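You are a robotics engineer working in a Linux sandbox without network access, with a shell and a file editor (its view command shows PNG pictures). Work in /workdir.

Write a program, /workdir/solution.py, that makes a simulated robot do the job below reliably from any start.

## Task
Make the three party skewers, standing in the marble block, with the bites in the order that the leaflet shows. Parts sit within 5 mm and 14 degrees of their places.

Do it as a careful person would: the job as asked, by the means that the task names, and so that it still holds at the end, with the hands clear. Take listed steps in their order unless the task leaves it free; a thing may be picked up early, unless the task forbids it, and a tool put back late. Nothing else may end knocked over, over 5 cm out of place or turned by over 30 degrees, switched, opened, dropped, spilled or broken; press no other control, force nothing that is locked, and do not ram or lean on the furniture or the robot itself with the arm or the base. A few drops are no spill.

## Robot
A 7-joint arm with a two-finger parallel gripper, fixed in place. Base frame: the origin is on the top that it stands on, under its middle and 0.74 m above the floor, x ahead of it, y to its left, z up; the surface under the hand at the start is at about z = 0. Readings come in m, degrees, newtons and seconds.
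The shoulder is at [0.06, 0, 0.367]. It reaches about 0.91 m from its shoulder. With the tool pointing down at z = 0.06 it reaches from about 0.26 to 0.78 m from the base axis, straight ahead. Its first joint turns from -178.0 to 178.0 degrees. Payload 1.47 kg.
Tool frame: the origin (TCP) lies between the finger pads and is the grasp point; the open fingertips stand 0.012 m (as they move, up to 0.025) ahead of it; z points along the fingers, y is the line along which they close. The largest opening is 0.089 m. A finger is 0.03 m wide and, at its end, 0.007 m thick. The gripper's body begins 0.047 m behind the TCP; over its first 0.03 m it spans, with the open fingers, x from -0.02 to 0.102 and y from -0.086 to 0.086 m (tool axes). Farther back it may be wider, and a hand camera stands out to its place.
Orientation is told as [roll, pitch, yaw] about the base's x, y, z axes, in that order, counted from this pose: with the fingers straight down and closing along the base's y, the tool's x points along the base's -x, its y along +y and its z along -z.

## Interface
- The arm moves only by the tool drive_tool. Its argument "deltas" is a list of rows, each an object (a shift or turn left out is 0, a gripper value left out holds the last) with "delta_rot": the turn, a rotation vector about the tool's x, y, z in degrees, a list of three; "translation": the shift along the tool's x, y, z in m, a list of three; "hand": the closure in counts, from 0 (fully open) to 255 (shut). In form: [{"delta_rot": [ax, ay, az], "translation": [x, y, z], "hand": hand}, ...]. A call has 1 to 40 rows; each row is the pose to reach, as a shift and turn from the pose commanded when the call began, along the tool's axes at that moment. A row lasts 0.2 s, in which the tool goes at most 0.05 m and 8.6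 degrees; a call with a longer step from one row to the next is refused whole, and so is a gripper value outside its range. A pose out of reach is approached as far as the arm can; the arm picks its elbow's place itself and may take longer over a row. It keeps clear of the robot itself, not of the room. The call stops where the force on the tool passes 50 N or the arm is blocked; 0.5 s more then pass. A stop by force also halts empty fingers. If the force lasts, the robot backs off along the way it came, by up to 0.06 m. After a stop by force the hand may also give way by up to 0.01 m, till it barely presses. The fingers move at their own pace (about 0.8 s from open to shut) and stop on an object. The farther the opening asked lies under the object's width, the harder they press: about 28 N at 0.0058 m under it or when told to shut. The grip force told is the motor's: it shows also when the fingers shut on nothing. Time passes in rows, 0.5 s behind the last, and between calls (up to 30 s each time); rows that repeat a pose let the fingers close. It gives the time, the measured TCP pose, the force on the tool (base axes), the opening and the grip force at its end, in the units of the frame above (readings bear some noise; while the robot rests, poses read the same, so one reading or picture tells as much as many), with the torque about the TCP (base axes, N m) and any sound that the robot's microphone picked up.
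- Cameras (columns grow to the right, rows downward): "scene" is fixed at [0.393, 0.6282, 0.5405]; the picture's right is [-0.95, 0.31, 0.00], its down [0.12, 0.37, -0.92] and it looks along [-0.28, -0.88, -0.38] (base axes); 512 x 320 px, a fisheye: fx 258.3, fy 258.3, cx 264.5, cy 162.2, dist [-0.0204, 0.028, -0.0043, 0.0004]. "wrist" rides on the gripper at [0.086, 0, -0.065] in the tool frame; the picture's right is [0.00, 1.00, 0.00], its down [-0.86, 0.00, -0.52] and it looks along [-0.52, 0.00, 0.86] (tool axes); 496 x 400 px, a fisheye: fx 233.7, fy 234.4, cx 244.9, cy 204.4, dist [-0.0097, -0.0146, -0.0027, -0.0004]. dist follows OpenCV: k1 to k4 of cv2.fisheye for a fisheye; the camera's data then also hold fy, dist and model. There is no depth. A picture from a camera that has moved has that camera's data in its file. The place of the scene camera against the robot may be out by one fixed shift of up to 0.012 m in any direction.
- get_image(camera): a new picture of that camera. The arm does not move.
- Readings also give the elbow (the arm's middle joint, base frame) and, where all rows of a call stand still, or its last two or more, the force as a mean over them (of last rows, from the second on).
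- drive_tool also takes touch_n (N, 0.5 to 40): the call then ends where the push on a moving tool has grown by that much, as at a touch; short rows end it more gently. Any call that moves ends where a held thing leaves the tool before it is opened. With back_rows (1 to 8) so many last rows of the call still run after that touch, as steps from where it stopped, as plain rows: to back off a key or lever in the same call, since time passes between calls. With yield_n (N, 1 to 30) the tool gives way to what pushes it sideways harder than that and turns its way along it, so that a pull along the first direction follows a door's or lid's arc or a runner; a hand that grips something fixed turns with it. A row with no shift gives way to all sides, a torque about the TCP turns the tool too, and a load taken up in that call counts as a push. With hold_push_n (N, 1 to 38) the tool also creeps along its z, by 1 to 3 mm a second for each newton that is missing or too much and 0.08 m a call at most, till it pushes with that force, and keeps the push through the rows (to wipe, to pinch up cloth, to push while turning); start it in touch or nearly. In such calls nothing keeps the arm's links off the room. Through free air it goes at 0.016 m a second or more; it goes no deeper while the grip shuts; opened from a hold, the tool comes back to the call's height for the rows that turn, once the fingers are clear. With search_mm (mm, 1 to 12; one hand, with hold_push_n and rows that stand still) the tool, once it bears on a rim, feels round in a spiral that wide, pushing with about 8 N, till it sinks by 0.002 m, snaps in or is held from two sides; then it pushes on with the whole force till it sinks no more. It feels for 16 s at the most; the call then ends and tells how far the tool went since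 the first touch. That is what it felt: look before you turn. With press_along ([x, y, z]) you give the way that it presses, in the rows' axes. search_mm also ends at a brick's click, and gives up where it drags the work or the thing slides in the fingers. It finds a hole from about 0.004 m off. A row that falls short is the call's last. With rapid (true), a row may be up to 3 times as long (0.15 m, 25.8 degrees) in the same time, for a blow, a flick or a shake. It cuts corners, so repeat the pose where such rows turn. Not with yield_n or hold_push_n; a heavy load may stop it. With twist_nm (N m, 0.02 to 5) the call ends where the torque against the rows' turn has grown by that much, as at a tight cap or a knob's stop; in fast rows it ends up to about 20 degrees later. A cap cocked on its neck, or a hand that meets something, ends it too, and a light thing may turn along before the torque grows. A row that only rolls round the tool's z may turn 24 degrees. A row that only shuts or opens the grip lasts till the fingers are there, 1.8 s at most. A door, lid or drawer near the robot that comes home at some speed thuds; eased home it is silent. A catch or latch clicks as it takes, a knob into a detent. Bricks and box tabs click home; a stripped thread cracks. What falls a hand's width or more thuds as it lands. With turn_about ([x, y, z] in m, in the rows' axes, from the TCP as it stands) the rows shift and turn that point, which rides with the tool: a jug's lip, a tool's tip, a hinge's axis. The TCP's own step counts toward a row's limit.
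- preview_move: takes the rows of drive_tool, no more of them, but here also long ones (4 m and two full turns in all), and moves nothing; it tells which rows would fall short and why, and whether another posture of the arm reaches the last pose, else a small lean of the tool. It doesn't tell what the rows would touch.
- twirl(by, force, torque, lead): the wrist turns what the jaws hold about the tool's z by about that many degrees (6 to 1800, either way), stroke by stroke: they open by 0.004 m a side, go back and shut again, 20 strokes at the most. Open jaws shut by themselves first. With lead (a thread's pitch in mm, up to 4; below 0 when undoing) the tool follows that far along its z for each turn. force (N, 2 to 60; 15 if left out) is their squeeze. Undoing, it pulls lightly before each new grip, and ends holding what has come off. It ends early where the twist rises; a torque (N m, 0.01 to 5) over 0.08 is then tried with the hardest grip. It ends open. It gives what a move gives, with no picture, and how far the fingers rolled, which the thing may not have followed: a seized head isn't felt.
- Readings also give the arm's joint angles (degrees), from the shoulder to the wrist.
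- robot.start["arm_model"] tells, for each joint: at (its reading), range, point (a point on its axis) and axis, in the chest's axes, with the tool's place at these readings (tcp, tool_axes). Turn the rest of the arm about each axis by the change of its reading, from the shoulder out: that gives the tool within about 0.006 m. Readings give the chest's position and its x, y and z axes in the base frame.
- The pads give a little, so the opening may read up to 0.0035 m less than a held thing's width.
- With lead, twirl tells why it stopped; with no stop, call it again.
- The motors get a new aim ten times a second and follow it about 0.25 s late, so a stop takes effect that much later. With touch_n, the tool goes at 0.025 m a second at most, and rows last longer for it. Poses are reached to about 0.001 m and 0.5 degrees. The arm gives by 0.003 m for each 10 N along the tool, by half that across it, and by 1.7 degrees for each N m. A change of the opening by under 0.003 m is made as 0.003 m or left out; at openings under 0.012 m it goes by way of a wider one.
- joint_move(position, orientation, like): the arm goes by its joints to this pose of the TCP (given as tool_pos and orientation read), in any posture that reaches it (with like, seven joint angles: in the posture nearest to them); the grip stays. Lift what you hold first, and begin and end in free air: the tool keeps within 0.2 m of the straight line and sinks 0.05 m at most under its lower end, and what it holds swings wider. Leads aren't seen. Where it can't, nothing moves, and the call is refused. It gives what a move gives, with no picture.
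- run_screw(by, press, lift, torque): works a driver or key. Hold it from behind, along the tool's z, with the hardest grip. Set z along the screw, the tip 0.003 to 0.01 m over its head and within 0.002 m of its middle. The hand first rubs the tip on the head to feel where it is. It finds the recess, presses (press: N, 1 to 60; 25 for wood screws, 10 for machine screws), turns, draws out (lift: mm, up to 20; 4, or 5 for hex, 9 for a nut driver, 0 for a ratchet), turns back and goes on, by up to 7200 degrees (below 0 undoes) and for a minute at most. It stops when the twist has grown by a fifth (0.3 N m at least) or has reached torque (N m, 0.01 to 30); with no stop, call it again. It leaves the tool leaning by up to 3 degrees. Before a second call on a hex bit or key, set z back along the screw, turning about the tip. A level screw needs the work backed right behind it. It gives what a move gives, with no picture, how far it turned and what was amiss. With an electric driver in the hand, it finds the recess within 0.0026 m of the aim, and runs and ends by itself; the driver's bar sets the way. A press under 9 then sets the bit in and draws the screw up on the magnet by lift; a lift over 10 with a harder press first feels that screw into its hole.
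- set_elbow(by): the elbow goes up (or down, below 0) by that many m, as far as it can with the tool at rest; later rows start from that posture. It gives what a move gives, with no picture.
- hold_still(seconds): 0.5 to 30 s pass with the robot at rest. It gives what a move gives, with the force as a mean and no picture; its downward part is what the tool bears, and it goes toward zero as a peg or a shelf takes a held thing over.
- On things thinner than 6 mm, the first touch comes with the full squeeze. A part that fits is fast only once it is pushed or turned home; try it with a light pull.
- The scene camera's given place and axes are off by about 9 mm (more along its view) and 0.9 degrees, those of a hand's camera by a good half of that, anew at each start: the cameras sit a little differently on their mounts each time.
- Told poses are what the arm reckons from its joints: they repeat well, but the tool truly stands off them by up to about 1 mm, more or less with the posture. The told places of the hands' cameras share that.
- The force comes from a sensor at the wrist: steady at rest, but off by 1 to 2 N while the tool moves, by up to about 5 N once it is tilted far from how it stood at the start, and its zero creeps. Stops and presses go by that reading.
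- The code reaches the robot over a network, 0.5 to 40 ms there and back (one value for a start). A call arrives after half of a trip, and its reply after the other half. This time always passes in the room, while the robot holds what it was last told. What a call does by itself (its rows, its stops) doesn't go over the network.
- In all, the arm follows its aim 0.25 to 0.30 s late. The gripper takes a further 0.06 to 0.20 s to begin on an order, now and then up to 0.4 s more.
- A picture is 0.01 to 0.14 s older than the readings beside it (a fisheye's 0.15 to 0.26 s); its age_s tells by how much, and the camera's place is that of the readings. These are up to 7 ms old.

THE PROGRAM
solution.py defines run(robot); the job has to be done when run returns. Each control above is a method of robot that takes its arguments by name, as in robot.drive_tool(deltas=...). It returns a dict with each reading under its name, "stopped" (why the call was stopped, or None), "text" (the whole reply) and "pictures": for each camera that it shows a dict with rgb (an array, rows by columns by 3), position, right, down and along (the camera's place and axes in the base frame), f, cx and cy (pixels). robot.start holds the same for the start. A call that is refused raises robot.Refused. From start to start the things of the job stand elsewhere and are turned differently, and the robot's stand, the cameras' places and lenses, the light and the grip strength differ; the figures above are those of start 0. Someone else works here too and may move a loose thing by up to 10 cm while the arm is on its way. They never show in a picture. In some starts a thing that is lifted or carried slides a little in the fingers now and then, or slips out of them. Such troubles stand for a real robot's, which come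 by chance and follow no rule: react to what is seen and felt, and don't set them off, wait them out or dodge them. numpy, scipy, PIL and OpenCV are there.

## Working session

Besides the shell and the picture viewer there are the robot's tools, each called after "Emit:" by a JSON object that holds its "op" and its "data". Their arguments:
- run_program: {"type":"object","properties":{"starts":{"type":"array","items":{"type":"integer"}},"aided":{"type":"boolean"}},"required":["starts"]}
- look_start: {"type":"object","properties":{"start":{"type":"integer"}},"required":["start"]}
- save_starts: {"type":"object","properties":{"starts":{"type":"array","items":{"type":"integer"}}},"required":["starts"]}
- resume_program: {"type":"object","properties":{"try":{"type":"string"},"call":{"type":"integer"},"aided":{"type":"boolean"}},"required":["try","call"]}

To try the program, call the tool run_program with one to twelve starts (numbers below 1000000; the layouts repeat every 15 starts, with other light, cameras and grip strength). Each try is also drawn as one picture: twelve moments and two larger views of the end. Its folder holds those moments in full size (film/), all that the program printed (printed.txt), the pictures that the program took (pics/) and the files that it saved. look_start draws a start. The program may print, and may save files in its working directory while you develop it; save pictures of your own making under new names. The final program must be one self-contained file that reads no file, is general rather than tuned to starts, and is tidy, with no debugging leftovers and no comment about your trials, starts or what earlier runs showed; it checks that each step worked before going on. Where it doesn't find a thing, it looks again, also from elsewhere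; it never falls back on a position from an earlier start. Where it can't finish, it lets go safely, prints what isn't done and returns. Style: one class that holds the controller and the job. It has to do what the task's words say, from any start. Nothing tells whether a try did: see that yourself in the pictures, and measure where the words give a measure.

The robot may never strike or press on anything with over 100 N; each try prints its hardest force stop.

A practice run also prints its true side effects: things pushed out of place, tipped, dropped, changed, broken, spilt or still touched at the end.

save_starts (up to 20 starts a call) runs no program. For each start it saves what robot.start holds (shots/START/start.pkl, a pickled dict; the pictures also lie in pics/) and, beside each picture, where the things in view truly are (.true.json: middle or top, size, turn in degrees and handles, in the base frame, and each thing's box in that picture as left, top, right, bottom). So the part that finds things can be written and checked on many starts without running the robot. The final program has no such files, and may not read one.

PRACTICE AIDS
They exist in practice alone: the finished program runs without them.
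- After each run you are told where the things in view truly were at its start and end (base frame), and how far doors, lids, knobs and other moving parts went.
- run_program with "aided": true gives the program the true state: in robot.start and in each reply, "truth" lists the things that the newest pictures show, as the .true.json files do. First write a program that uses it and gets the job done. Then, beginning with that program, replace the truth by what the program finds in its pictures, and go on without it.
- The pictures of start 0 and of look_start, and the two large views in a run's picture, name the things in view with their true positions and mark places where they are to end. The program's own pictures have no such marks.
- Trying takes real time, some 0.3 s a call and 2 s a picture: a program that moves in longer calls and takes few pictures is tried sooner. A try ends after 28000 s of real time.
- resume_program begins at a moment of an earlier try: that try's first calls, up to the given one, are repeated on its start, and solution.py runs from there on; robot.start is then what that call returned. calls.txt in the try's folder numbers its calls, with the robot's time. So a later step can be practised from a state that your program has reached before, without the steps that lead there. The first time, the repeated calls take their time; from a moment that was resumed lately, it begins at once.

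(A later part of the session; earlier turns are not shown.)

Emit:
{"op": "run_program", "data": {"starts": [0,3,5,12], "aided": true}}

```text
start 0: the program ran to its end; ended at 444 s after 377 calls; force stops 0; side effects: none; picture: runs/014_start0/film.png
truly, at the start (base frame, m): marble block middle [0.284, 0.358, 0.016], turned -101.0 degrees; party pick middle [0.389, 0.677, 0.074], turned -88.0 degrees; cucumber chunk middle [0.221, 0.612, 0.012], turned -88.0 degrees; mozzarella pearl middle [0.25, 0.082, 0.015], turned -89.0 degrees; pierced tomato middle [0.251, 0.016, 0.016], turned -89.0 degrees; queen olive middle [0.249, 0.148, 0.015], turned -89.0 degrees; party pick middle [0.391, 0.617, 0.074], turned -88.0 degrees; salami chunk middle [0.223, 0.546, 0.012], turned -88.0 degrees; cheddar cube middle [0.219, 0.677, 0.014], turned -88.0 degrees; cucumber chunk middle [0.308, 0.548, 0.012], turned -88.0 degrees; pierced tomato middle [0.339, 0.149, 0.016], turned -89.0 degrees; party pick middle [0.393, 0.557, 0.074], turned -88.0 degrees; cheddar cube middle [0.306, 0.614, 0.014], turned -88.0 degrees; salami chunk middle [0.304, 0.68, 0.012], turned -88.0 degrees; mozzarella pearl middle [0.341, 0.017, 0.015], turned -89.0 degrees; queen olive middle [0.34, 0.083, 0.015], turned -89.0 degrees
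truly, at the end (base frame, m): marble block middle [0.284, 0.358, 0.016], turned -101.0 degrees; cucumber chunk middle [0.221, 0.612, 0.012], turned -87.0 degrees; mozzarella pearl middle [0.25, 0.082, 0.015], turned -90.0 degrees; pierced tomato middle [0.251, 0.016, 0.016], turned -89.0 degrees; queen olive middle [0.249, 0.148, 0.015], turned -96.0 degrees; party pick middle [0.391, 0.617, 0.074], turned -88.0 degrees; salami chunk middle [0.223, 0.546, 0.012], turned -88.0 degrees; cheddar cube middle [0.219, 0.678, 0.014], turned -88.0 degrees; cucumber chunk middle [0.257, 0.577, 0.012], turned -89.0 degrees; pierced tomato middle [0.339, 0.15, 0.016], turned -89.0 degrees; party pick middle [0.393, 0.557, 0.074], turned -88.0 degrees; cheddar cube middle [0.306, 0.614, 0.014], turned -88.0 degrees; mozzarella pearl middle [0.341, 0.017, 0.015], turned -87.0 degrees; queen olive middle [0.34, 0.083, 0.015], turned -89.0 degrees; bite tray middle [0.295, 0.082, 0.006], turned -89.0 degrees; party skewers leaflet middle [0.559, 0.354, 0.133], turned -93.0 degrees
 31.3 2.7>31.3 2.7 | 1.1 31.3 3.0>31.3 2.7 | 1.0 31.3 2.4>31.3 2.7 | 1.1 31.3 2.9>31.3 2.5 | 1.2 31.3 2.7>31.3 2.8 | 1.1 31.3 2.5>31.3 2.4
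RES cheddar B 30 1.3 22.8 5.2>22.8 5.8 | 1.3 22.8 5.5>22.8 5.4 | 1.4 22.8 5.4>22.8 6.0 | 1.3 22.8 5.4>22.8 5.9 | 1.3 22.8 6.1>22.8 5.6 | 0.8 22.8 7.9>22.8 6.1 | 1.3 22.8 5.2>22.8 4.8 | 1.3 22.8 5.7>22.8 5.4 | 1.2 22.8 5.5>22.8 5.8 | 1.3 22.8 5.4>22.8 5.5
RES cheddar A 30 1.9 22.8 5.7>22.8 5.6 | 1.9 22.8 5.5>22.8 5.6 | 1.9 22.8 5.4>22.8 5.7 | 1.9 22.8 5.6>22.8 5.3 | 1.6 22.8 5.7>22.8 5.5 | 1.9 22.8 6.3>22.8 5.6 | 1.0 22.8 10.9>22.8 6.3 | 1.9 22.8 5.7>22.8 5.4 | 1.6 22.8 5.7>22.8 5.8 | 1.9 22.8 6.0>22.8 5.4
RES mozzarella B -30 1.3 26.0 2.1>26.0 2.1 | 1.3 26.0 2.3>26.0 2.5 | 1.3 22.8 19.3>25.2 0.0 | 1.2 25.2 0.1>25.2 0.0 | 1.3 25.2 0.1>25.2 0.0 | 1.3 25.2 0.1>25.2 0.0 | 1.3 25.2 0.0>25.2 0.0 | 1.3 25.2 0.0>25.2 0.0 | 1.3 25.2 0.0>25.2 0.1 | 1.3 25.2 0.1>25.2 0.0
   !! 220.8 stopped in row 1: the held thing left the tool; the commanded pose is now the measured one [] [0.3433, 0.014, 0.0355] [0.1, 0.2, 0.1] 0.0252 0.9
RES mozzarella A 30 1.9 25.2 0.9>25.2 0.6 | 1.1 25.2 1.1>25.2 1.1 | 1.0 25.7 0.3>25.7 0.1 | 1.2 25.7 0.3>25.7 0.1 | 1.2 25.2 0.1>25.2 0.0 | 1.2 25.2 0.1>25.2 0.0 | 0.9 25.2 0.0>25.2 0.1 | 1.2 25.2 0.0>25.2 0.0 | 1.2 25.2 0.0>25.2 0.0 | 1.2 25.2 0.0>25.2 0.0
RES tomato B 30 1.3 26.4 4.2>26.4 4.5 | 1.3 26.4 3.3>26.4 3.2 | 1.3 26.4 2.7>26.4 3.7 | 1.2 26.4 4.3>26.4 4.2 | 1.3 26.4 3.5>26.4 3.2 | 0.7 26.4 3.4>26.4 3.2 | 1.1 26.0 4.3>26.0 4.6 | 1.3 26.4 3.7>26.4 4.0 | 1.3 26.4 3.3>26.4 3.3 | 0.9 26.4 4.8>26.4 4.9
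RES tomato A -30 1.2 26.4 3.4>26.4 3.5 | 1.1 26.4 2.8>26.4 3.0 | 1.0 26.0 4.5>26.0 4.8 | 1.1 26.4 3.6>26.4 3.4 | 1.2 26.4 3.3>26.4 3.5 | 1.1 26.0 4.7>26.0 4.4 | 1.2 26.4 4.1>26.4 3.4 | 1.4 26.4 2.9>26.4 2.8 | 1.2 25.2 20.4>25.7 0.0 | 1.2 25.7 0.2>25.7 0.0
RES olive B -30 1.3 19.6 2.6>19.6 2.3 | 1.3 16.3 16.6>18.4 0.0 | 1.3 18.4 0.1>18.4 0.0 | 1.3 18.4 0.0>18.4 0.1 | 1.2 18.4 0.1>18.4 0.1 | 1.3 18.4 0.1>18.4 0.1 | 1.3 18.4 0.2>18.4 0.1 | 1.3 18.4 0.0>18.4 0.0 | 1.3 18.4 0.0>18.4 0.0 | 0.7 18.4 0.1>18.4 0.0
   !! 416.8 stopped in row 1: the held thing left the tool; the commanded pose is now the measured one [] [0.343, 0.0808, 0.0354] [1.0, 0.1, 0.9] 0.0201 1.7
RES olive A 30 1.0 20.1 3.5>20.1 3.5 | 1.2 20.1 3.6>20.1 3.6 | 1.9 20.1 1.7>20.1 2.7 | 1.2 20.1 2.4>20.1 3.0 | 0.9 20.1 2.9>20.1 2.7 | 1.6 20.1 2.6>20.1 3.0 | 1.0 20.1 2.7>20.1 2.9 | 1.2 20.1 2.9>20.1 2.7 | 0.9 20.1 2.9>20.1 3.0 | 1.2 20.1 3.0>20.1 2.7

start 3: the program ran to its end; ended at 480 s after 417 calls; force stops 0; side effects: none; picture: runs/014_start3/film.png
truly, at the start (base frame, m): marble block middle [0.439, 0.077, 0.016], turned -141.0 degrees; party pick middle [0.74, 0.205, 0.074], turned -145.0 degrees; cucumber chunk middle [0.594, 0.31, 0.012], turned -145.0 degrees; mozzarella pearl middle [0.249, -0.095, 0.015], turned -134.0 degrees; pierced tomato middle [0.203, -0.142, 0.016], turned -134.0 degrees; queen olive middle [0.295, -0.047, 0.015], turned -134.0 degrees; party pick middle [0.69, 0.171, 0.074], turned -145.0 degrees; salami chunk middle [0.539, 0.273, 0.012], turned -145.0 degrees; cheddar cube middle [0.648, 0.348, 0.014], turned -145.0 degrees; cucumber chunk middle [0.588, 0.203, 0.012], turned -145.0 degrees; pierced tomato middle [0.359, -0.11, 0.016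], turned -134.0 degrees; party pick middle [0.641, 0.136, 0.074], turned -145.0 degrees; cheddar cube middle [0.642, 0.24, 0.014], turned -145.0 degrees; salami chunk middle [0.696, 0.278, 0.012], turned -145.0 degrees; mozzarella pearl middle [0.267, -0.205, 0.015], turned -134.0 degrees; queen olive middle [0.313, -0.157, 0.015], turned -134.0 degrees
truly, at the end (base frame, m): marble block middle [0.439, 0.077, 0.016], turned -141.0 degrees; party pick middle [0.74, 0.205, 0.074], turned -145.0 degrees; cucumber chunk middle [0.593, 0.311, 0.012], turned -145.0 degrees; mozzarella pearl middle [0.248, -0.095, 0.015], turned -139.0 degrees; pierced tomato middle [0.203, -0.141, 0.016], turned -134.0 degrees; queen olive middle [0.295, -0.046, 0.015], turned -142.0 degrees; party pick middle [0.69, 0.171, 0.074], turned -145.0 degrees; salami chunk middle [0.539, 0.273, 0.012], turned -145.0 degrees; cheddar cube middle [0.647, 0.349, 0.014], turned -145.0 degrees; cucumber chunk middle [0.588, 0.203, 0.012], turned -144.0 degrees; pierced tomato middle [0.359, -0.11, 0.016], turned -133.0 degrees; party pick middle [0.641, 0.136, 0.074], turned -145.0 degrees; cheddar cube middle [0.641, 0.241, 0.014], turned -145.0 degrees; salami chunk middle [0.696, 0.278, 0.012], turned -145.0 degrees; mozzarella pearl middle [0.268, -0.205, 0.015], turned -139.0 degrees; queen olive middle [0.313, -0.157, 0.015], turned -133.0 degrees
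3 22.8 3.0>22.8 2.1 | 1.3 22.8 2.8>22.8 2.7 | 1.4 22.8 2.9>22.8 3.1 | 1.3 22.8 2.6>22.8 2.7 | 1.3 22.8 2.8>22.8 2.6 | 1.3 22.8 2.9>22.8 2.2 | 1.3 22.8 2.9>22.8 2.5 | 1.4 22.8 2.5>22.8 2.6 | 1.3 22.8 2.6>22.8 2.4 | 1.3 22.8 2.8>22.8 2.8
RES cheddar A 30 1.2 22.8 2.7>22.8 3.0 | 1.2 22.8 2.6>22.8 2.7 | 1.1 22.8 2.6>22.8 2.4 | 1.2 22.8 2.9>22.8 2.6 | 1.0 22.8 3.1>22.8 2.9 | 1.2 22.8 2.6>22.8 2.7 | 1.0 22.8 2.5>22.8 2.5 | 1.0 22.8 2.5>22.8 2.8 | 1.2 22.8 2.1>22.8 2.8 | 0.9 22.8 2.2>22.8 2.5
RES mozzarella B -30 0.7 25.6 1.7>25.6 1.6 | 1.3 25.6 2.2>25.6 2.5 | 1.4 25.6 0.0>25.2 0.1 | 1.3 25.2 0.2>25.2 0.0 | 1.3 25.2 0.1>25.2 0.0 | 1.3 25.2 0.1>25.2 0.2 | 1.3 25.2 0.1>25.2 0.1 | 1.3 25.2 0.0>25.2 0.2 | 1.3 25.2 0.0>25.2 0.1 | 1.3 25.2 0.0>25.2 0.0
   !! 263.3 stopped in row 1: the held thing left the tool; the commanded pose is now the measured one [] [0.2649, -0.2088, 0.0354] [0.2, 0.0, 0.1] 0.0252 0.0
RES mozzarella A 30 1.2 26.0 0.8>26.0 0.7 | 1.4 25.6 2.0>25.6 1.6 | 1.8 25.2 0.0>25.2 0.1 | 1.1 25.2 0.0>25.2 0.1 | 1.2 25.2 0.0>25.2 0.1 | 1.1 25.2 0.1>25.2 0.2 | 1.2 25.2 0.0>25.2 0.1 | 1.2 25.2 0.2>25.2 0.1 | 1.2 25.2 0.0>25.2 0.0 | 1.2 25.2 0.2>25.2 0.0
RES tomato B 30 1.3 23.2 0.0>25.2 0.0 | 1.3 25.2 0.1>25.2 0.1 | 1.3 25.2 0.1>25.2 0.1 | 1.4 25.2 0.0>25.2 0.0 | 1.3 25.2 0.0>25.2 0.0 | 0.7 25.2 0.0>25.2 0.0 | 1.3 25.2 0.0>25.2 0.0 | 1.3 25.2 0.0>25.2 0.2 | 1.3 25.2 0.1>25.2 0.1 | 1.3 25.2 0.0>25.2 0.1
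RES tomato A -30 1.0 26.7 2.6>26.7 2.4 | 1.2 26.7 2.7>26.7 2.6 | 1.2 26.7 3.1>26.7 2.6 | 1.2 26.7 2.4>26.7 2.8 | 1.0 26.7 2.4>26.7 3.1 | 0.9 26.7 3.0>26.7 3.2 | 1.2 26.7 3.1>26.7 2.6 | 0.9 26.7 2.7>26.7 3.2 | 1.2 26.7 2.7>26.7 2.6 | 1.1 26.7 2.8>26.7 3.3
   !! 391.8 stopped in row 1: the held thing left the tool; the commanded pose is now the measured one [] [0.2982, -0.0489, 0.0361] [0.3, 0.4, -0.3] 0.0192 0.0
RES olive B -30 1.5 19.2 0.0>19.2 0.1 | 1.3 19.2 0.0>19.2 0.0 | 1.3 19.2 0.0>19.2 0.2 | 1.3 19.2 0.0>19.2 0.1 | 1.4 19.2 0.0>19.2 0.1 | 1.3 19.2 0.1>19.2 0.0 | 1.3 19.2 0.1>19.2 0.1 | 1.4 19.2 0.0>19.2 0.0 | 1.3 19.2 0.1>19.2 0.1 | 1.4 19.2 0.0>19.2 0.0
   !! 446.3 stopped in row 1: the held thing left the tool; the commanded pose is now the measured one [] [0.312, -0.161, 0.0359] [0.3, 0.2, 0.3] 0.0224 0.5
RES olive A 30 1.8 22.4 0.5>19.2 0.0 | 1.2 19.2 0.0>19.2 0.0 | 1.2 19.2 0.0>19.2 0.0 | 1.2 19.2 0.2>19.2 0.0 | 1.2 19.2 0.0>19.2 0.0 | 0.9 19.2 0.2>19.2 0.1 | 1.2 19.2 0.1>19.2 0.0 | 1.1 19.2 0.0>19.2 0.2 | 1.2 19.2 0.1>19.2 0.1 | 1.2 19.2 0.0>19.2 0.1

start 5: the program ran to its end; ended at 501 s after 421 calls; force stops 0; side effects: none; picture: runs/014_start5/film.png
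truly, at the start (base frame, m): marble block middle [0.471, -0.07, 0.016], turned -44.0 degrees; party pick middle [0.317, 0.216, 0.074], turned -41.0 degrees; cucumber chunk middle [0.249, 0.049, 0.012], turned -41.0 degrees; mozzarella pearl middle [0.636, -0.289, 0.015], turned -42.0 degrees; pierced tomato middle [0.685, -0.333, 0.016], turned -42.0 degrees; queen olive middle [0.587, -0.245, 0.015], turned -42.0 degrees; party pick middle [0.362, 0.177, 0.074], turned -41.0 degrees; salami chunk middle [0.298, 0.006, 0.012], turned -41.0 degrees; cheddar cube middle [0.2, 0.093, 0.014], turned -41.0 degrees; cucumber chunk middle [0.355, 0.069, 0.012], turned -41.0 degrees; pierced tomato middle [0.648, -0.178, 0.016], turned -42.0 degrees; party pick middle [0.407, 0.137, 0.074], turned -41.0 degrees; cheddar cube middle [0.305, 0.113, 0.014], turned -41.0 degrees; salami chunk middle [0.256, 0.157, 0.012], turned -41.0 degrees; mozzarella pearl middle [0.746, -0.266, 0.015], turned -42.0 degrees; queen olive middle [0.697, -0.222, 0.015], turned -42.0 degrees
truly, at the end (base frame, m): marble block middle [0.471, -0.07, 0.016], turned -44.0 degrees; party pick middle [0.317, 0.216, 0.074], turned -41.0 degrees; cucumber chunk middle [0.249, 0.049, 0.012], turned -41.0 degrees; mozzarella pearl middle [0.637, -0.289, 0.015], turned -43.0 degrees; pierced tomato middle [0.685, -0.333, 0.016], turned -41.0 degrees; queen olive middle [0.587, -0.245, 0.015], turned -42.0 degrees; party pick middle [0.362, 0.177, 0.074], turned -41.0 degrees; salami chunk middle [0.298, 0.006, 0.012], turned -41.0 degrees; cheddar cube middle [0.2, 0.094, 0.014], turned -41.0 degrees; cucumber chunk middle [0.355, 0.069, 0.012], turned -42.0 degrees; pierced tomato middle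 [0.648, -0.178, 0.016], turned -43.0 degrees; party pick middle [0.407, 0.137, 0.074], turned -41.0 degrees; cheddar cube middle [0.305, 0.112, 0.014], turned -41.0 degrees; salami chunk middle [0.256, 0.157, 0.012], turned -41.0 degrees; mozzarella pearl middle [0.747, -0.266, 0.015], turned -44.0 degrees; queen olive middle [0.697, -0.222, 0.015], turned -41.0 degrees
2.9>31.2 2.6 | 1.0 31.2 2.5>31.2 2.4 | 1.2 31.2 2.8>31.2 2.3 | 1.0 31.2 2.7>31.2 3.1 | 1.2 31.2 3.0>31.2 2.8 | 1.0 31.2 2.3>31.2 2.8
RES cheddar B 30 1.3 22.8 4.4>22.8 4.3 | 1.4 22.8 4.8>22.8 5.0 | 1.4 22.8 2.7>22.8 2.6 | 1.4 22.8 5.2>22.8 6.0 | 1.4 22.8 3.0>22.8 2.5 | 0.8 22.8 9.9>22.8 5.9 | 1.4 22.8 2.7>22.8 2.8 | 1.4 22.8 5.2>22.8 5.2 | 1.4 22.8 2.4>22.8 3.4 | 0.8 22.8 10.8>22.8 5.6
RES cheddar A -30 1.3 22.8 3.0>22.8 2.9 | 2.0 22.8 5.4>22.8 5.2 | 1.4 22.8 2.6>22.8 2.7 | 1.7 22.8 5.1>22.8 5.1 | 1.2 22.8 3.4>22.8 3.4 | 2.0 22.8 5.1>22.8 5.4 | 1.0 22.8 2.7>22.8 2.6 | 1.8 22.8 5.7>22.8 5.4 | 1.0 22.8 3.2>22.8 2.8 | 2.0 22.8 5.4>22.8 5.2
   !! 232.8 stopped in row 1: the held thing left the tool; the commanded pose is now the measured one [] [0.6323, -0.2868, 0.0358] [0.3, -0.5, -1.1] 0.0261 0.6
RES mozzarella B 30 1.4 26.1 1.9>26.1 2.2 | 1.4 25.5 2.5>25.5 2.3 | 1.6 26.1 0.6>25.2 1.3 | 0.9 25.5 0.6>25.5 0.4 | 1.4 25.5 0.7>25.5 0.2 | 1.4 25.2 1.6>25.2 1.6 | 1.4 25.5 0.6>25.5 0.9 | 1.4 25.5 1.1>25.5 0.8 | 1.3 25.2 1.2>25.2 1.6 | 1.4 25.5 0.6>25.5 0.9
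RES mozzarella A 30 1.1 24.3 15.2>24.9 0.0 | 1.2 24.9 0.2>24.9 0.1 | 1.2 24.9 0.0>24.9 0.1 | 1.2 24.9 0.1>24.9 0.1 | 1.2 24.9 0.0>24.9 0.1 | 1.2 24.9 0.0>24.9 0.1 | 1.2 24.9 0.1>24.9 0.1 | 1.0 24.9 0.0>24.9 0.2 | 1.2 24.9 0.0>24.9 0.1 | 1.3 24.9 0.1>24.9 0.1
RES tomato B 30 1.3 26.1 1.9>26.1 2.1 | 0.8 25.5 2.5>25.5 2.3 | 1.4 24.3 0.1>25.2 0.0 | 1.4 25.2 0.1>25.2 0.0 | 1.4 25.2 0.1>25.2 0.1 | 1.3 25.2 0.0>25.2 0.0 | 1.3 25.2 0.1>25.2 0.0 | 1.4 25.2 0.0>25.2 0.1 | 1.4 25.2 0.1>25.2 0.0 | 1.4 25.2 0.0>25.2 0.0
RES tomato A 30 1.0 24.9 17.6>25.2 1.0 | 1.2 25.5 0.8>25.5 0.5 | 1.2 25.5 0.7>25.5 1.4 | 1.2 25.2 1.3>25.2 1.1 | 1.2 25.2 0.1>25.2 1.1 | 1.2 25.5 0.1>25.5 0.1 | 1.2 25.5 0.1>25.5 0.2 | 1.0 25.2 1.5>25.2 1.5 | 1.2 25.2 1.0>25.2 0.7 | 1.2 25.5 0.7>25.5 0.7
RES olive B 30 1.4 20.1 3.1>20.1 3.0 | 1.4 20.1 2.6>20.1 3.2 | 1.3 20.1 2.9>20.1 2.3 | 1.3 20.1 3.0>20.1 2.8 | 1.4 20.1 2.7>20.1 2.5 | 1.4 20.1 1.9>20.1 2.3 | 1.4 20.1 2.3>20.1 2.8 | 1.4 20.1 2.9>20.1 2.7 | 1.3 20.1 3.3>20.1 1.8 | 1.3 20.1 2.8>20.1 2.7
   !! 473.7 stopped in row 1: the held thing left the tool; the commanded pose is now the measured one [] [0.6978, -0.2186, 0.0358] [-0.8, -1.0, -1.1] 0.0192 0.1
RES olive A 30 1.3 19.5 1.3>19.5 2.1 | 1.2 19.5 2.1>19.5 2.1 | 1.7 19.2 0.1>19.2 0.1 | 1.2 19.2 0.1>19.2 0.2 | 1.2 19.2 0.1>19.2 0.1 | 1.2 19.2 0.1>19.2 0.0 | 1.2 19.2 0.0>19.2 0.1 | 1.0 19.2 0.0>19.2 0.0 | 1.2 19.2 0.1>19.2 0.0 | 1.2 19.2 0.0>19.2 0.0

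start 12: the program ran to its end; ended at 480 s after 420 calls; force stops 0; side effects: none; picture: runs/014_start12/film.png
truly, at the start (base frame, m): marble block middle [0.279, -0.334, 0.016], turned -102.0 degrees; party pick middle [0.401, -0.035, 0.074], turned -90.0 degrees; cucumber chunk middle [0.231, -0.095, 0.012], turned -90.0 degrees; mozzarella pearl middle [0.243, -0.626, 0.015], turned -85.0 degrees; pierced tomato middle [0.248, -0.691, 0.016], turned -85.0 degrees; queen olive middle [0.237, -0.56, 0.015], turned -85.0 degrees; party pick middle [0.401, -0.095, 0.074], turned -90.0 degrees; salami chunk middle [0.231, -0.161, 0.012], turned -90.0 degrees; cheddar cube middle [0.231, -0.029, 0.014], turned -90.0 degrees; cucumber chunk middle [0.316, -0.161, 0.012], turned -90.0 degrees; pierced tomato middle [0.327, -0.552, 0.016], turned -85.0 degrees; party pick middle [0.401, -0.155, 0.074], turned -90.0 degrees; cheddar cube middle [0.316, -0.095, 0.014], turned -90.0 degrees; salami chunk middle [0.316, -0.029, 0.012], turned -90.0 degrees; mozzarella pearl middle [0.338, -0.684, 0.015], turned -85.0 degrees; bite tray middle [0.288, -0.622, 0.006], turned -85.0 degrees
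truly, at the end (base frame, m): marble block middle [0.279, -0.334, 0.016], turned -102.0 degrees; cucumber chunk middle [0.231, -0.095, 0.012], turned -90.0 degrees; mozzarella pearl middle [0.243, -0.626, 0.015], turned -86.0 degrees; pierced tomato middle [0.248, -0.691, 0.016], turned -84.0 degrees; queen olive middle [0.237, -0.56, 0.015], turned -85.0 degrees; party pick middle [0.401, -0.095, 0.074], turned -90.0 degrees; salami chunk middle [0.231, -0.161, 0.012], turned -90.0 degrees; cheddar cube middle [0.231, -0.029, 0.014], turned -90.0 degrees; cucumber chunk middle [0.316, -0.161, 0.012], turned -90.0 degrees; pierced tomato middle [0.327, -0.552, 0.016], turned -86.0 degrees; party pick middle [0.401, -0.155, 0.074], turned -90.0 degrees; cheddar cube middle [0.316, -0.095, 0.014], turned -90.0 degrees; salami chunk middle [0.316, -0.029, 0.012], turned -90.0 degrees; mozzarella pearl middle [0.338, -0.684, 0.015], turned -86.0 degrees; queen olive middle [0.332, -0.618, 0.015], turned -84.0 degrees; bite tray middle [0.288, -0.622, 0.006], turned -85.0 degrees
 3.9>32.0 4.1 | 1.3 32.0 5.3>32.0 4.6 | 1.4 32.0 5.1>32.0 5.2 | 1.0 31.6 5.8>31.6 6.4 | 1.0 32.0 4.0>32.0 3.9 | 1.3 32.0 5.2>32.0 4.6
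RES cheddar A 30 1.2 22.7 3.0>22.7 3.2 | 1.9 22.7 6.2>22.7 6.0 | 1.2 22.7 3.2>22.7 3.5 | 2.0 22.7 6.1>22.7 5.4 | 1.2 22.7 2.7>22.7 3.8 | 1.9 22.7 5.3>22.7 5.7 | 1.2 22.7 3.4>22.7 3.3 | 1.7 22.7 6.0>22.7 5.7 | 1.2 22.7 3.6>22.7 3.0 | 1.0 22.7 10.4>22.7 5.9
RES cheddar B -30 1.3 22.7 3.1>22.7 3.1 | 1.3 22.7 5.6>22.7 5.9 | 1.3 22.7 2.9>22.7 2.9 | 1.3 22.7 5.7>22.7 5.5 | 1.3 22.7 3.5>22.7 3.4 | 1.3 22.7 5.7>22.7 5.6 | 1.4 22.7 2.9>22.7 2.5 | 1.3 22.7 5.5>22.7 5.8 | 1.3 22.7 2.9>22.7 3.2 | 1.4 22.7 6.2>22.7 6.1
   !! 217.5 stopped in row 1: the held thing left the tool; the commanded pose is now the measured one [] [0.2467, -0.6248, 0.036] [-0.1, -0.3, -1.9] 0.0256 0.1
RES mozzarella A 30 1.4 25.6 2.1>25.6 2.2 | 1.8 25.6 0.1>25.2 0.0 | 1.1 25.2 0.0>25.2 0.0 | 1.2 25.2 0.0>25.2 0.1 | 1.1 25.2 0.0>25.2 0.1 | 1.2 25.2 0.2>25.2 0.0 | 0.9 25.2 0.0>25.2 0.1 | 1.2 25.2 0.0>25.2 0.0 | 0.9 25.2 0.0>25.2 0.1 | 1.2 25.2 0.2>25.2 0.1
RES mozzarella B 30 1.3 24.8 0.0>25.2 0.1 | 0.9 25.2 0.1>25.2 0.0 | 0.9 25.2 0.1>25.2 0.0 | 1.0 25.2 0.1>25.2 0.3 | 1.0 25.2 0.1>25.2 0.0 | 1.0 25.2 0.1>25.2 0.0 | 1.0 25.2 0.1>25.2 0.0 | 1.0 25.2 0.1>25.2 0.1 | 1.0 25.2 0.0>25.2 0.1 | 0.9 25.2 0.2>25.2 0.0
RES tomato A 30 1.0 26.0 1.8>26.0 1.5 | 1.2 25.6 2.4>25.6 2.5 | 1.0 24.8 15.7>25.2 0.0 | 1.0 25.2 0.6>25.2 0.3 | 1.2 25.2 0.0>25.2 0.0 | 0.9 25.2 0.1>25.2 0.1 | 1.2 25.2 0.0>25.2 0.1 | 1.1 25.2 0.1>25.2 0.0 | 1.2 25.2 0.0>25.2 0.1 | 1.1 25.2 0.1>25.2 0.1
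RES tomato B 30 1.3 23.1 0.0>25.2 0.1 | 1.3 25.2 0.1>25.2 0.1 | 1.3 25.2 0.1>25.2 0.1 | 1.4 25.2 0.1>25.2 0.1 | 1.3 25.2 0.1>25.2 0.1 | 1.3 25.2 0.1>25.2 0.1 | 1.3 25.2 0.0>25.2 0.0 | 1.3 25.2 0.1>25.2 0.2 | 1.3 25.2 0.1>25.2 0.1 | 1.3 25.2 0.1>25.2 0.2
RES olive A 30 1.0 20.0 3.4>20.0 3.8 | 1.2 20.0 3.3>20.0 3.7 | 1.2 20.0 3.1>20.0 2.9 | 1.2 20.0 2.6>20.0 2.9 | 1.2 20.0 2.7>20.0 3.0 | 1.2 20.0 3.0>20.0 3.0 | 1.2 20.0 2.9>20.0 3.1 | 0.9 20.0 2.5>20.0 3.2 | 1.0 20.0 2.8>20.0 2.2 | 1.1 20.0 3.0>20.0 3.6
   !! 443.9 stopped in row 1: the held thing left the tool; the commanded pose is now the measured one [] [0.3355, -0.6157, 0.0355] [-0.2, -0.9, -1.4] 0.0204 1.1
RES olive B 30 1.3 19.6 1.6>19.6 1.9 | 1.3 19.6 2.5>19.6 2.5 | 1.5 20.4 1.1>19.2 0.0 | 1.3 19.2 0.1>19.2 0.1 | 1.3 19.2 0.0>19.2 0.0 | 1.3 19.2 0.1>19.2 0.1 | 1.3 19.2 0.0>19.2 0.1 | 1.3 19.2 0.0>19.2 0.0 | 1.3 19.2 0.0>19.2 0.1 | 1.3 19.2 0.1>19.2 0.0
```

```bash
cd /workdir; cat runs/014*/printed.txt | grep RES | sort -k3,3 -k2,2
```

```text
RES cheddar A -30 1.3 22.8 3.0>22.8 2.9 | 2.0 22.8 5.4>22.8 5.2 | 1.4 22.8 2.6>22.8 2.7 | 1.7 22.8 5.1>22.8 5.1 | 1.2 22.8 3.4>22.8 3.4 | 2.0 22.8 5.1>22.8 5.4 | 1.0 22.8 2.7>22.8 2.6 | 1.8 22.8 5.7>22.8 5.4 | 1.0 22.8 3.2>22.8 2.8 | 2.0 22.8 5.4>22.8 5.2
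RES cheddar A 30 1.2 22.7 3.0>22.7 3.2 | 1.9 22.7 6.2>22.7 6.0 | 1.2 22.7 3.2>22.7 3.5 | 2.0 22.7 6.1>22.7 5.4 | 1.2 22.7 2.7>22.7 3.8 | 1.9 22.7 5.3>22.7 5.7 | 1.2 22.7 3.4>22.7 3.3 | 1.7 22.7 6.0>22.7 5.7 | 1.2 22.7 3.6>22.7 3.0 | 1.0 22.7 10.4>22.7 5.9
RES cheddar A 30 1.2 22.8 2.7>22.8 3.0 | 1.2 22.8 2.6>22.8 2.7 | 1.1 22.8 2.6>22.8 2.4 | 1.2 22.8 2.9>22.8 2.6 | 1.0 22.8 3.1>22.8 2.9 | 1.2 22.8 2.6>22.8 2.7 | 1.0 22.8 2.5>22.8 2.5 | 1.0 22.8 2.5>22.8 2.8 | 1.2 22.8 2.1>22.8 2.8 | 0.9 22.8 2.2>22.8 2.5
RES cheddar A 30 1.9 22.8 5.7>22.8 5.6 | 1.9 22.8 5.5>22.8 5.6 | 1.9 22.8 5.4>22.8 5.7 | 1.9 22.8 5.6>22.8 5.3 | 1.6 22.8 5.7>22.8 5.5 | 1.9 22.8 6.3>22.8 5.6 | 1.0 22.8 10.9>22.8 6.3 | 1.9 22.8 5.7>22.8 5.4 | 1.6 22.8 5.7>22.8 5.8 | 1.9 22.8 6.0>22.8 5.4
RES cucumber A -30 1.2 32.0 4.4>32.0 4.1 | 1.4 31.6 5.5>31.6 5.5 | 1.5 31.6 5.0>31.6 6.2 | 0.9 32.0 3.6>32.0 4.5 | 1.2 32.0 5.2>32.0 4.7 | 0.9 31.6 5.7>32.0 5.0 | 1.7 31.6 4.8>31.6 5.7 | 1.2 32.0 4.4>32.0 3.8 | 1.1 32.0 5.1>32.0 4.6 | 1.2 31.6 5.6>31.6 5.4
RES cucumber A -30 2.1 31.5 2.0>35.7 0.1 | 1.2 31.2 3.0>31.2 3.2 | 1.2 31.2 3.1>31.2 2.7 | 1.2 31.2 3.2>31.2 2.5 | 1.0 31.2 2.9>31.2 2.6 | 1.0 31.2 2.5>31.2 2.4 | 1.2 31.2 2.8>31.2 2.3 | 1.0 31.2 2.7>31.2 3.1 | 1.2 31.2 3.0>31.2 2.8 | 1.0 31.2 2.3>31.2 2.8
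RES cucumber A 30 0.9 32.1 4.7>32.1 4.9 | 1.2 32.1 3.3>32.1 3.6 | 1.1 32.1 4.5>32.1 5.0 | 1.4 32.1 3.6>32.1 3.2 | 1.1 32.1 4.5>32.1 4.7 | 1.2 32.1 3.4>32.1 3.2 | 1.1 32.1 4.3>32.1 5.0 | 1.2 32.1 3.7>32.1 3.6 | 0.9 32.1 5.0>32.1 4.9 | 1.2 32.1 3.8>32.1 3.4
RES cucumber A 30 1.3 29.6 23.6>31.3 2.3 | 1.1 31.3 2.2>31.3 2.7 | 1.2 31.3 3.2>31.3 2.9 | 1.1 31.3 2.3>31.3 2.5 | 1.0 31.3 2.7>31.3 2.7 | 1.1 31.3 3.0>31.3 2.7 | 1.0 31.3 2.4>31.3 2.7 | 1.1 31.3 2.9>31.3 2.5 | 1.2 31.3 2.7>31.3 2.8 | 1.1 31.3 2.5>31.3 2.4
RES mozzarella A 30 1.1 24.3 15.2>24.9 0.0 | 1.2 24.9 0.2>24.9 0.1 | 1.2 24.9 0.0>24.9 0.1 | 1.2 24.9 0.1>24.9 0.1 | 1.2 24.9 0.0>24.9 0.1 | 1.2 24.9 0.0>24.9 0.1 | 1.2 24.9 0.1>24.9 0.1 | 1.0 24.9 0.0>24.9 0.2 | 1.2 24.9 0.0>24.9 0.1 | 1.3 24.9 0.1>24.9 0.1
RES mozzarella A 30 1.2 26.0 0.8>26.0 0.7 | 1.4 25.6 2.0>25.6 1.6 | 1.8 25.2 0.0>25.2 0.1 | 1.1 25.2 0.0>25.2 0.1 | 1.2 25.2 0.0>25.2 0.1 | 1.1 25.2 0.1>25.2 0.2 | 1.2 25.2 0.0>25.2 0.1 | 1.2 25.2 0.2>25.2 0.1 | 1.2 25.2 0.0>25.2 0.0 | 1.2 25.2 0.2>25.2 0.0
RES mozzarella A 30 1.4 25.6 2.1>25.6 2.2 | 1.8 25.6 0.1>25.2 0.0 | 1.1 25.2 0.0>25.2 0.0 | 1.2 25.2 0.0>25.2 0.1 | 1.1 25.2 0.0>25.2 0.1 | 1.2 25.2 0.2>25.2 0.0 | 0.9 25.2 0.0>25.2 0.1 | 1.2 25.2 0.0>25.2 0.0 | 0.9 25.2 0.0>25.2 0.1 | 1.2 25.2 0.2>25.2 0.1
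RES mozzarella A 30 1.9 25.2 0.9>25.2 0.6 | 1.1 25.2 1.1>25.2 1.1 | 1.0 25.7 0.3>25.7 0.1 | 1.2 25.7 0.3>25.7 0.1 | 1.2 25.2 0.1>25.2 0.0 | 1.2 25.2 0.1>25.2 0.0 | 0.9 25.2 0.0>25.2 0.1 | 1.2 25.2 0.0>25.2 0.0 | 1.2 25.2 0.0>25.2 0.0 | 1.2 25.2 0.0>25.2 0.0
RES olive A 30 1.0 20.0 3.4>20.0 3.8 | 1.2 20.0 3.3>20.0 3.7 | 1.2 20.0 3.1>20.0 2.9 | 1.2 20.0 2.6>20.0 2.9 | 1.2 20.0 2.7>20.0 3.0 | 1.2 20.0 3.0>20.0 3.0 | 1.2 20.0 2.9>20.0 3.1 | 0.9 20.0 2.5>20.0 3.2 | 1.0 20.0 2.8>20.0 2.2 | 1.1 20.0 3.0>20.0 3.6
RES olive A 30 1.0 20.1 3.5>20.1 3.5 | 1.2 20.1 3.6>20.1 3.6 | 1.9 20.1 1.7>20.1 2.7 | 1.2 20.1 2.4>20.1 3.0 | 0.9 20.1 2.9>20.1 2.7 | 1.6 20.1 2.6>20.1 3.0 | 1.0 20.1 2.7>20.1 2.9 | 1.2 20.1 2.9>20.1 2.7 | 0.9 20.1 2.9>20.1 3.0 | 1.2 20.1 3.0>20.1 2.7
RES olive A 30 1.3 19.5 1.3>19.5 2.1 | 1.2 19.5 2.1>19.5 2.1 | 1.7 19.2 0.1>19.2 0.1 | 1.2 19.2 0.1>19.2 0.2 | 1.2 19.2 0.1>19.2 0.1 | 1.2 19.2 0.1>19.2 0.0 | 1.2 19.2 0.0>19.2 0.1 | 1.0 19.2 0.0>19.2 0.0 | 1.2 19.2 0.1>19.2 0.0 | 1.2 19.2 0.0>19.2 0.0
RES olive A 30 1.8 22.4 0.5>19.2 0.0 | 1.2 19.2 0.0>19.2 0.0 | 1.2 19.2 0.0>19.2 0.0 | 1.2 19.2 0.2>19.2 0.0 | 1.2 19.2 0.0>19.2 0.0 | 0.9 19.2 0.2>19.2 0.1 | 1.2 19.2 0.1>19.2 0.0 | 1.1 19.2 0.0>19.2 0.2 | 1.2 19.2 0.1>19.2 0.1 | 1.2 19.2 0.0>19.2 0.1
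RES tomato A -30 1.0 26.7 2.6>26.7 2.4 | 1.2 26.7 2.7>26.7 2.6 | 1.2 26.7 3.1>26.7 2.6 | 1.2 26.7 2.4>26.7 2.8 | 1.0 26.7 2.4>26.7 3.1 | 0.9 26.7 3.0>26.7 3.2 | 1.2 26.7 3.1>26.7 2.6 | 0.9 26.7 2.7>26.7 3.2 | 1.2 26.7 2.7>26.7 2.6 | 1.1 26.7 2.8>26.7 3.3
RES tomato A -30 1.2 26.4 3.4>26.4 3.5 | 1.1 26.4 2.8>26.4 3.0 | 1.0 26.0 4.5>26.0 4.8 | 1.1 26.4 3.6>26.4 3.4 | 1.2 26.4 3.3>26.4 3.5 | 1.1 26.0 4.7>26.0 4.4 | 1.2 26.4 4.1>26.4 3.4 | 1.4 26.4 2.9>26.4 2.8 | 1.2 25.2 20.4>25.7 0.0 | 1.2 25.7 0.2>25.7 0.0
RES tomato A 30 1.0 24.9 17.6>25.2 1.0 | 1.2 25.5 0.8>25.5 0.5 | 1.2 25.5 0.7>25.5 1.4 | 1.2 25.2 1.3>25.2 1.1 | 1.2 25.2 0.1>25.2 1.1 | 1.2 25.5 0.1>25.5 0.1 | 1.2 25.5 0.1>25.5 0.2 | 1.0 25.2 1.5>25.2 1.5 | 1.2 25.2 1.0>25.2 0.7 | 1.2 25.5 0.7>25.5 0.7
RES tomato A 30 1.0 26.0 1.8>26.0 1.5 | 1.2 25.6 2.4>25.6 2.5 | 1.0 24.8 15.7>25.2 0.0 | 1.0 25.2 0.6>25.2 0.3 | 1.2 25.2 0.0>25.2 0.0 | 0.9 25.2 0.1>25.2 0.1 | 1.2 25.2 0.0>25.2 0.1 | 1.1 25.2 0.1>25.2 0.0 | 1.2 25.2 0.0>25.2 0.1 | 1.1 25.2 0.1>25.2 0.1
RES cheddar B -30 1.3 22.7 3.1>22.7 3.1 | 1.3 22.7 5.6>22.7 5.9 | 1.3 22.7 2.9>22.7 2.9 | 1.3 22.7 5.7>22.7 5.5 | 1.3 22.7 3.5>22.7 3.4 | 1.3 22.7 5.7>22.7 5.6 | 1.4 22.7 2.9>22.7 2.5 | 1.3 22.7 5.5>22.7 5.8 | 1.3 22.7 2.9>22.7 3.2 | 1.4 22.7 6.2>22.7 6.1
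RES cheddar B 30 1.3 22.8 3.0>22.8 2.1 | 1.3 22.8 2.8>22.8 2.7 | 1.4 22.8 2.9>22.8 3.1 | 1.3 22.8 2.6>22.8 2.7 | 1.3 22.8 2.8>22.8 2.6 | 1.3 22.8 2.9>22.8 2.2 | 1.3 22.8 2.9>22.8 2.5 | 1.4 22.8 2.5>22.8 2.6 | 1.3 22.8 2.6>22.8 2.4 | 1.3 22.8 2.8>22.8 2.8
RES cheddar B 30 1.3 22.8 4.4>22.8 4.3 | 1.4 22.8 4.8>22.8 5.0 | 1.4 22.8 2.7>22.8 2.6 | 1.4 22.8 5.2>22.8 6.0 | 1.4 22.8 3.0>22.8 2.5 | 0.8 22.8 9.9>22.8 5.9 | 1.4 22.8 2.7>22.8 2.8 | 1.4 22.8 5.2>22.8 5.2 | 1.4 22.8 2.4>22.8 3.4 | 0.8 22.8 10.8>22.8 5.6
RES cheddar B 30 1.3 22.8 5.2>22.8 5.8 | 1.3 22.8 5.5>22.8 5.4 | 1.4 22.8 5.4>22.8 6.0 | 1.3 22.8 5.4>22.8 5.9 | 1.3 22.8 6.1>22.8 5.6 | 0.8 22.8 7.9>22.8 6.1 | 1.3 22.8 5.2>22.8 4.8 | 1.3 22.8 5.7>22.8 5.4 | 1.2 22.8 5.5>22.8 5.8 | 1.3 22.8 5.4>22.8 5.5
RES cucumber B -30 0.9 32.0 3.6>32.0 3.6 | 1.3 32.0 4.8>32.0 4.7 | 1.0 32.0 4.8>32.0 5.1 | 1.0 31.6 5.9>31.6 6.5 | 0.9 32.0 3.9>32.0 4.1 | 1.3 32.0 5.3>32.0 4.6 | 1.4 32.0 5.1>32.0 5.2 | 1.0 31.6 5.8>31.6 6.4 | 1.0 32.0 4.0>32.0 3.9 | 1.3 32.0 5.2>32.0 4.6
RES cucumber B -30 1.4 32.1 4.4>32.1 4.6 | 1.3 32.1 5.2>32.1 4.9 | 1.4 32.1 5.5>32.1 5.8 | 1.4 32.1 5.8>32.1 6.0 | 1.4 32.1 5.6>32.1 5.7 | 1.4 32.1 6.6>32.1 5.7 | 1.0 32.1 5.2>32.1 5.8 | 1.4 32.1 5.2>32.1 5.1 | 1.4 32.1 5.0>32.1 5.6 | 1.4 32.1 6.0>32.1 5.5
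RES cucumber B 30 1.3 31.2 2.6>31.2 2.6 | 1.4 31.2 2.2>31.2 3.0 | 1.3 31.2 2.5>31.2 3.3 | 0.7 31.2 2.8>31.2 2.5 | 0.7 31.2 2.4>31.2 2.6 | 1.3 31.2 2.3>31.2 2.9 | 1.3 31.2 2.6>31.2 2.4 | 1.3 31.2 2.9>31.2 2.8 | 1.3 31.2 2.0>31.2 2.0 | 1.3 31.2 2.6>31.2 2.3
RES mozzarella B -30 0.7 25.6 1.7>25.6 1.6 | 1.3 25.6 2.2>25.6 2.5 | 1.4 25.6 0.0>25.2 0.1 | 1.3 25.2 0.2>25.2 0.0 | 1.3 25.2 0.1>25.2 0.0 | 1.3 25.2 0.1>25.2 0.2 | 1.3 25.2 0.1>25.2 0.1 | 1.3 25.2 0.0>25.2 0.2 | 1.3 25.2 0.0>25.2 0.1 | 1.3 25.2 0.0>25.2 0.0
RES mozzarella B -30 1.3 26.0 2.1>26.0 2.1 | 1.3 26.0 2.3>26.0 2.5 | 1.3 22.8 19.3>25.2 0.0 | 1.2 25.2 0.1>25.2 0.0 | 1.3 25.2 0.1>25.2 0.0 | 1.3 25.2 0.1>25.2 0.0 | 1.3 25.2 0.0>25.2 0.0 | 1.3 25.2 0.0>25.2 0.0 | 1.3 25.2 0.0>25.2 0.1 | 1.3 25.2 0.1>25.2 0.0
RES mozzarella B 30 1.3 24.8 0.0>25.2 0.1 | 0.9 25.2 0.1>25.2 0.0 | 0.9 25.2 0.1>25.2 0.0 | 1.0 25.2 0.1>25.2 0.3 | 1.0 25.2 0.1>25.2 0.0 | 1.0 25.2 0.1>25.2 0.0 | 1.0 25.2 0.1>25.2 0.0 | 1.0 25.2 0.1>25.2 0.1 | 1.0 25.2 0.0>25.2 0.1 | 0.9 25.2 0.2>25.2 0.0
RES mozzarella B 30 1.4 26.1 1.9>26.1 2.2 | 1.4 25.5 2.5>25.5 2.3 | 1.6 26.1 0.6>25.2 1.3 | 0.9 25.5 0.6>25.5 0.4 | 1.4 25.5 0.7>25.5 0.2 | 1.4 25.2 1.6>25.2 1.6 | 1.4 25.5 0.6>25.5 0.9 | 1.4 25.5 1.1>25.5 0.8 | 1.3 25.2 1.2>25.2 1.6 | 1.4 25.5 0.6>25.5 0.9
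RES olive B -30 1.3 19.6 2.6>19.6 2.3 | 1.3 16.3 16.6>18.4 0.0 | 1.3 18.4 0.1>18.4 0.0 | 1.3 18.4 0.0>18.4 0.1 | 1.2 18.4 0.1>18.4 0.1 | 1.3 18.4 0.1>18.4 0.1 | 1.3 18.4 0.2>18.4 0.1 | 1.3 18.4 0.0>18.4 0.0 | 1.3 18.4 0.0>18.4 0.0 | 0.7 18.4 0.1>18.4 0.0
RES olive B -30 1.5 19.2 0.0>19.2 0.1 | 1.3 19.2 0.0>19.2 0.0 | 1.3 19.2 0.0>19.2 0.2 | 1.3 19.2 0.0>19.2 0.1 | 1.4 19.2 0.0>19.2 0.1 | 1.3 19.2 0.1>19.2 0.0 | 1.3 19.2 0.1>19.2 0.1 | 1.4 19.2 0.0>19.2 0.0 | 1.3 19.2 0.1>19.2 0.1 | 1.4 19.2 0.0>19.2 0.0
RES olive B 30 1.3 19.6 1.6>19.6 1.9 | 1.3 19.6 2.5>19.6 2.5 | 1.5 20.4 1.1>19.2 0.0 | 1.3 19.2 0.1>19.2 0.1 | 1.3 19.2 0.0>19.2 0.0 | 1.3 19.2 0.1>19.2 0.1 | 1.3 19.2 0.0>19.2 0.1 | 1.3 19.2 0.0>19.2 0.0 | 1.3 19.2 0.0>19.2 0.1 | 1.3 19.2 0.1>19.2 0.0
RES olive B 30 1.4 20.1 3.1>20.1 3.0 | 1.4 20.1 2.6>20.1 3.2 | 1.3 20.1 2.9>20.1 2.3 | 1.3 20.1 3.0>20.1 2.8 | 1.4 20.1 2.7>20.1 2.5 | 1.4 20.1 1.9>20.1 2.3 | 1.4 20.1 2.3>20.1 2.8 | 1.4 20.1 2.9>20.1 2.7 | 1.3 20.1 3.3>20.1 1.8 | 1.3 20.1 2.8>20.1 2.7
RES tomato B 30 1.3 23.1 0.0>25.2 0.1 | 1.3 25.2 0.1>25.2 0.1 | 1.3 25.2 0.1>25.2 0.1 | 1.4 25.2 0.1>25.2 0.1 | 1.3 25.2 0.1>25.2 0.1 | 1.3 25.2 0.1>25.2 0.1 | 1.3 25.2 0.0>25.2 0.0 | 1.3 25.2 0.1>25.2 0.2 | 1.3 25.2 0.1>25.2 0.1 | 1.3 25.2 0.1>25.2 0.2
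RES tomato B 30 1.3 23.2 0.0>25.2 0.0 | 1.3 25.2 0.1>25.2 0.1 | 1.3 25.2 0.1>25.2 0.1 | 1.4 25.2 0.0>25.2 0.0 | 1.3 25.2 0.0>25.2 0.0 | 0.7 25.2 0.0>25.2 0.0 | 1.3 25.2 0.0>25.2 0.0 | 1.3 25.2 0.0>25.2 0.2 | 1.3 25.2 0.1>25.2 0.1 | 1.3 25.2 0.0>25.2 0.1
RES tomato B 30 1.3 26.1 1.9>26.1 2.1 | 0.8 25.5 2.5>25.5 2.3 | 1.4 24.3 0.1>25.2 0.0 | 1.4 25.2 0.1>25.2 0.0 | 1.4 25.2 0.1>25.2 0.1 | 1.3 25.2 0.0>25.2 0.0 | 1.3 25.2 0.1>25.2 0.0 | 1.4 25.2 0.0>25.2 0.1 | 1.4 25.2 0.1>25.2 0.0 | 1.4 25.2 0.0>25.2 0.0
RES tomato B 30 1.3 26.4 4.2>26.4 4.5 | 1.3 26.4 3.3>26.4 3.2 | 1.3 26.4 2.7>26.4 3.7 | 1.2 26.4 4.3>26.4 4.2 | 1.3 26.4 3.5>26.4 3.2 | 0.7 26.4 3.4>26.4 3.2 | 1.1 26.0 4.3>26.0 4.6 | 1.3 26.4 3.7>26.4 4.0 | 1.3 26.4 3.3>26.4 3.3 | 0.9 26.4 4.8>26.4 4.9
```

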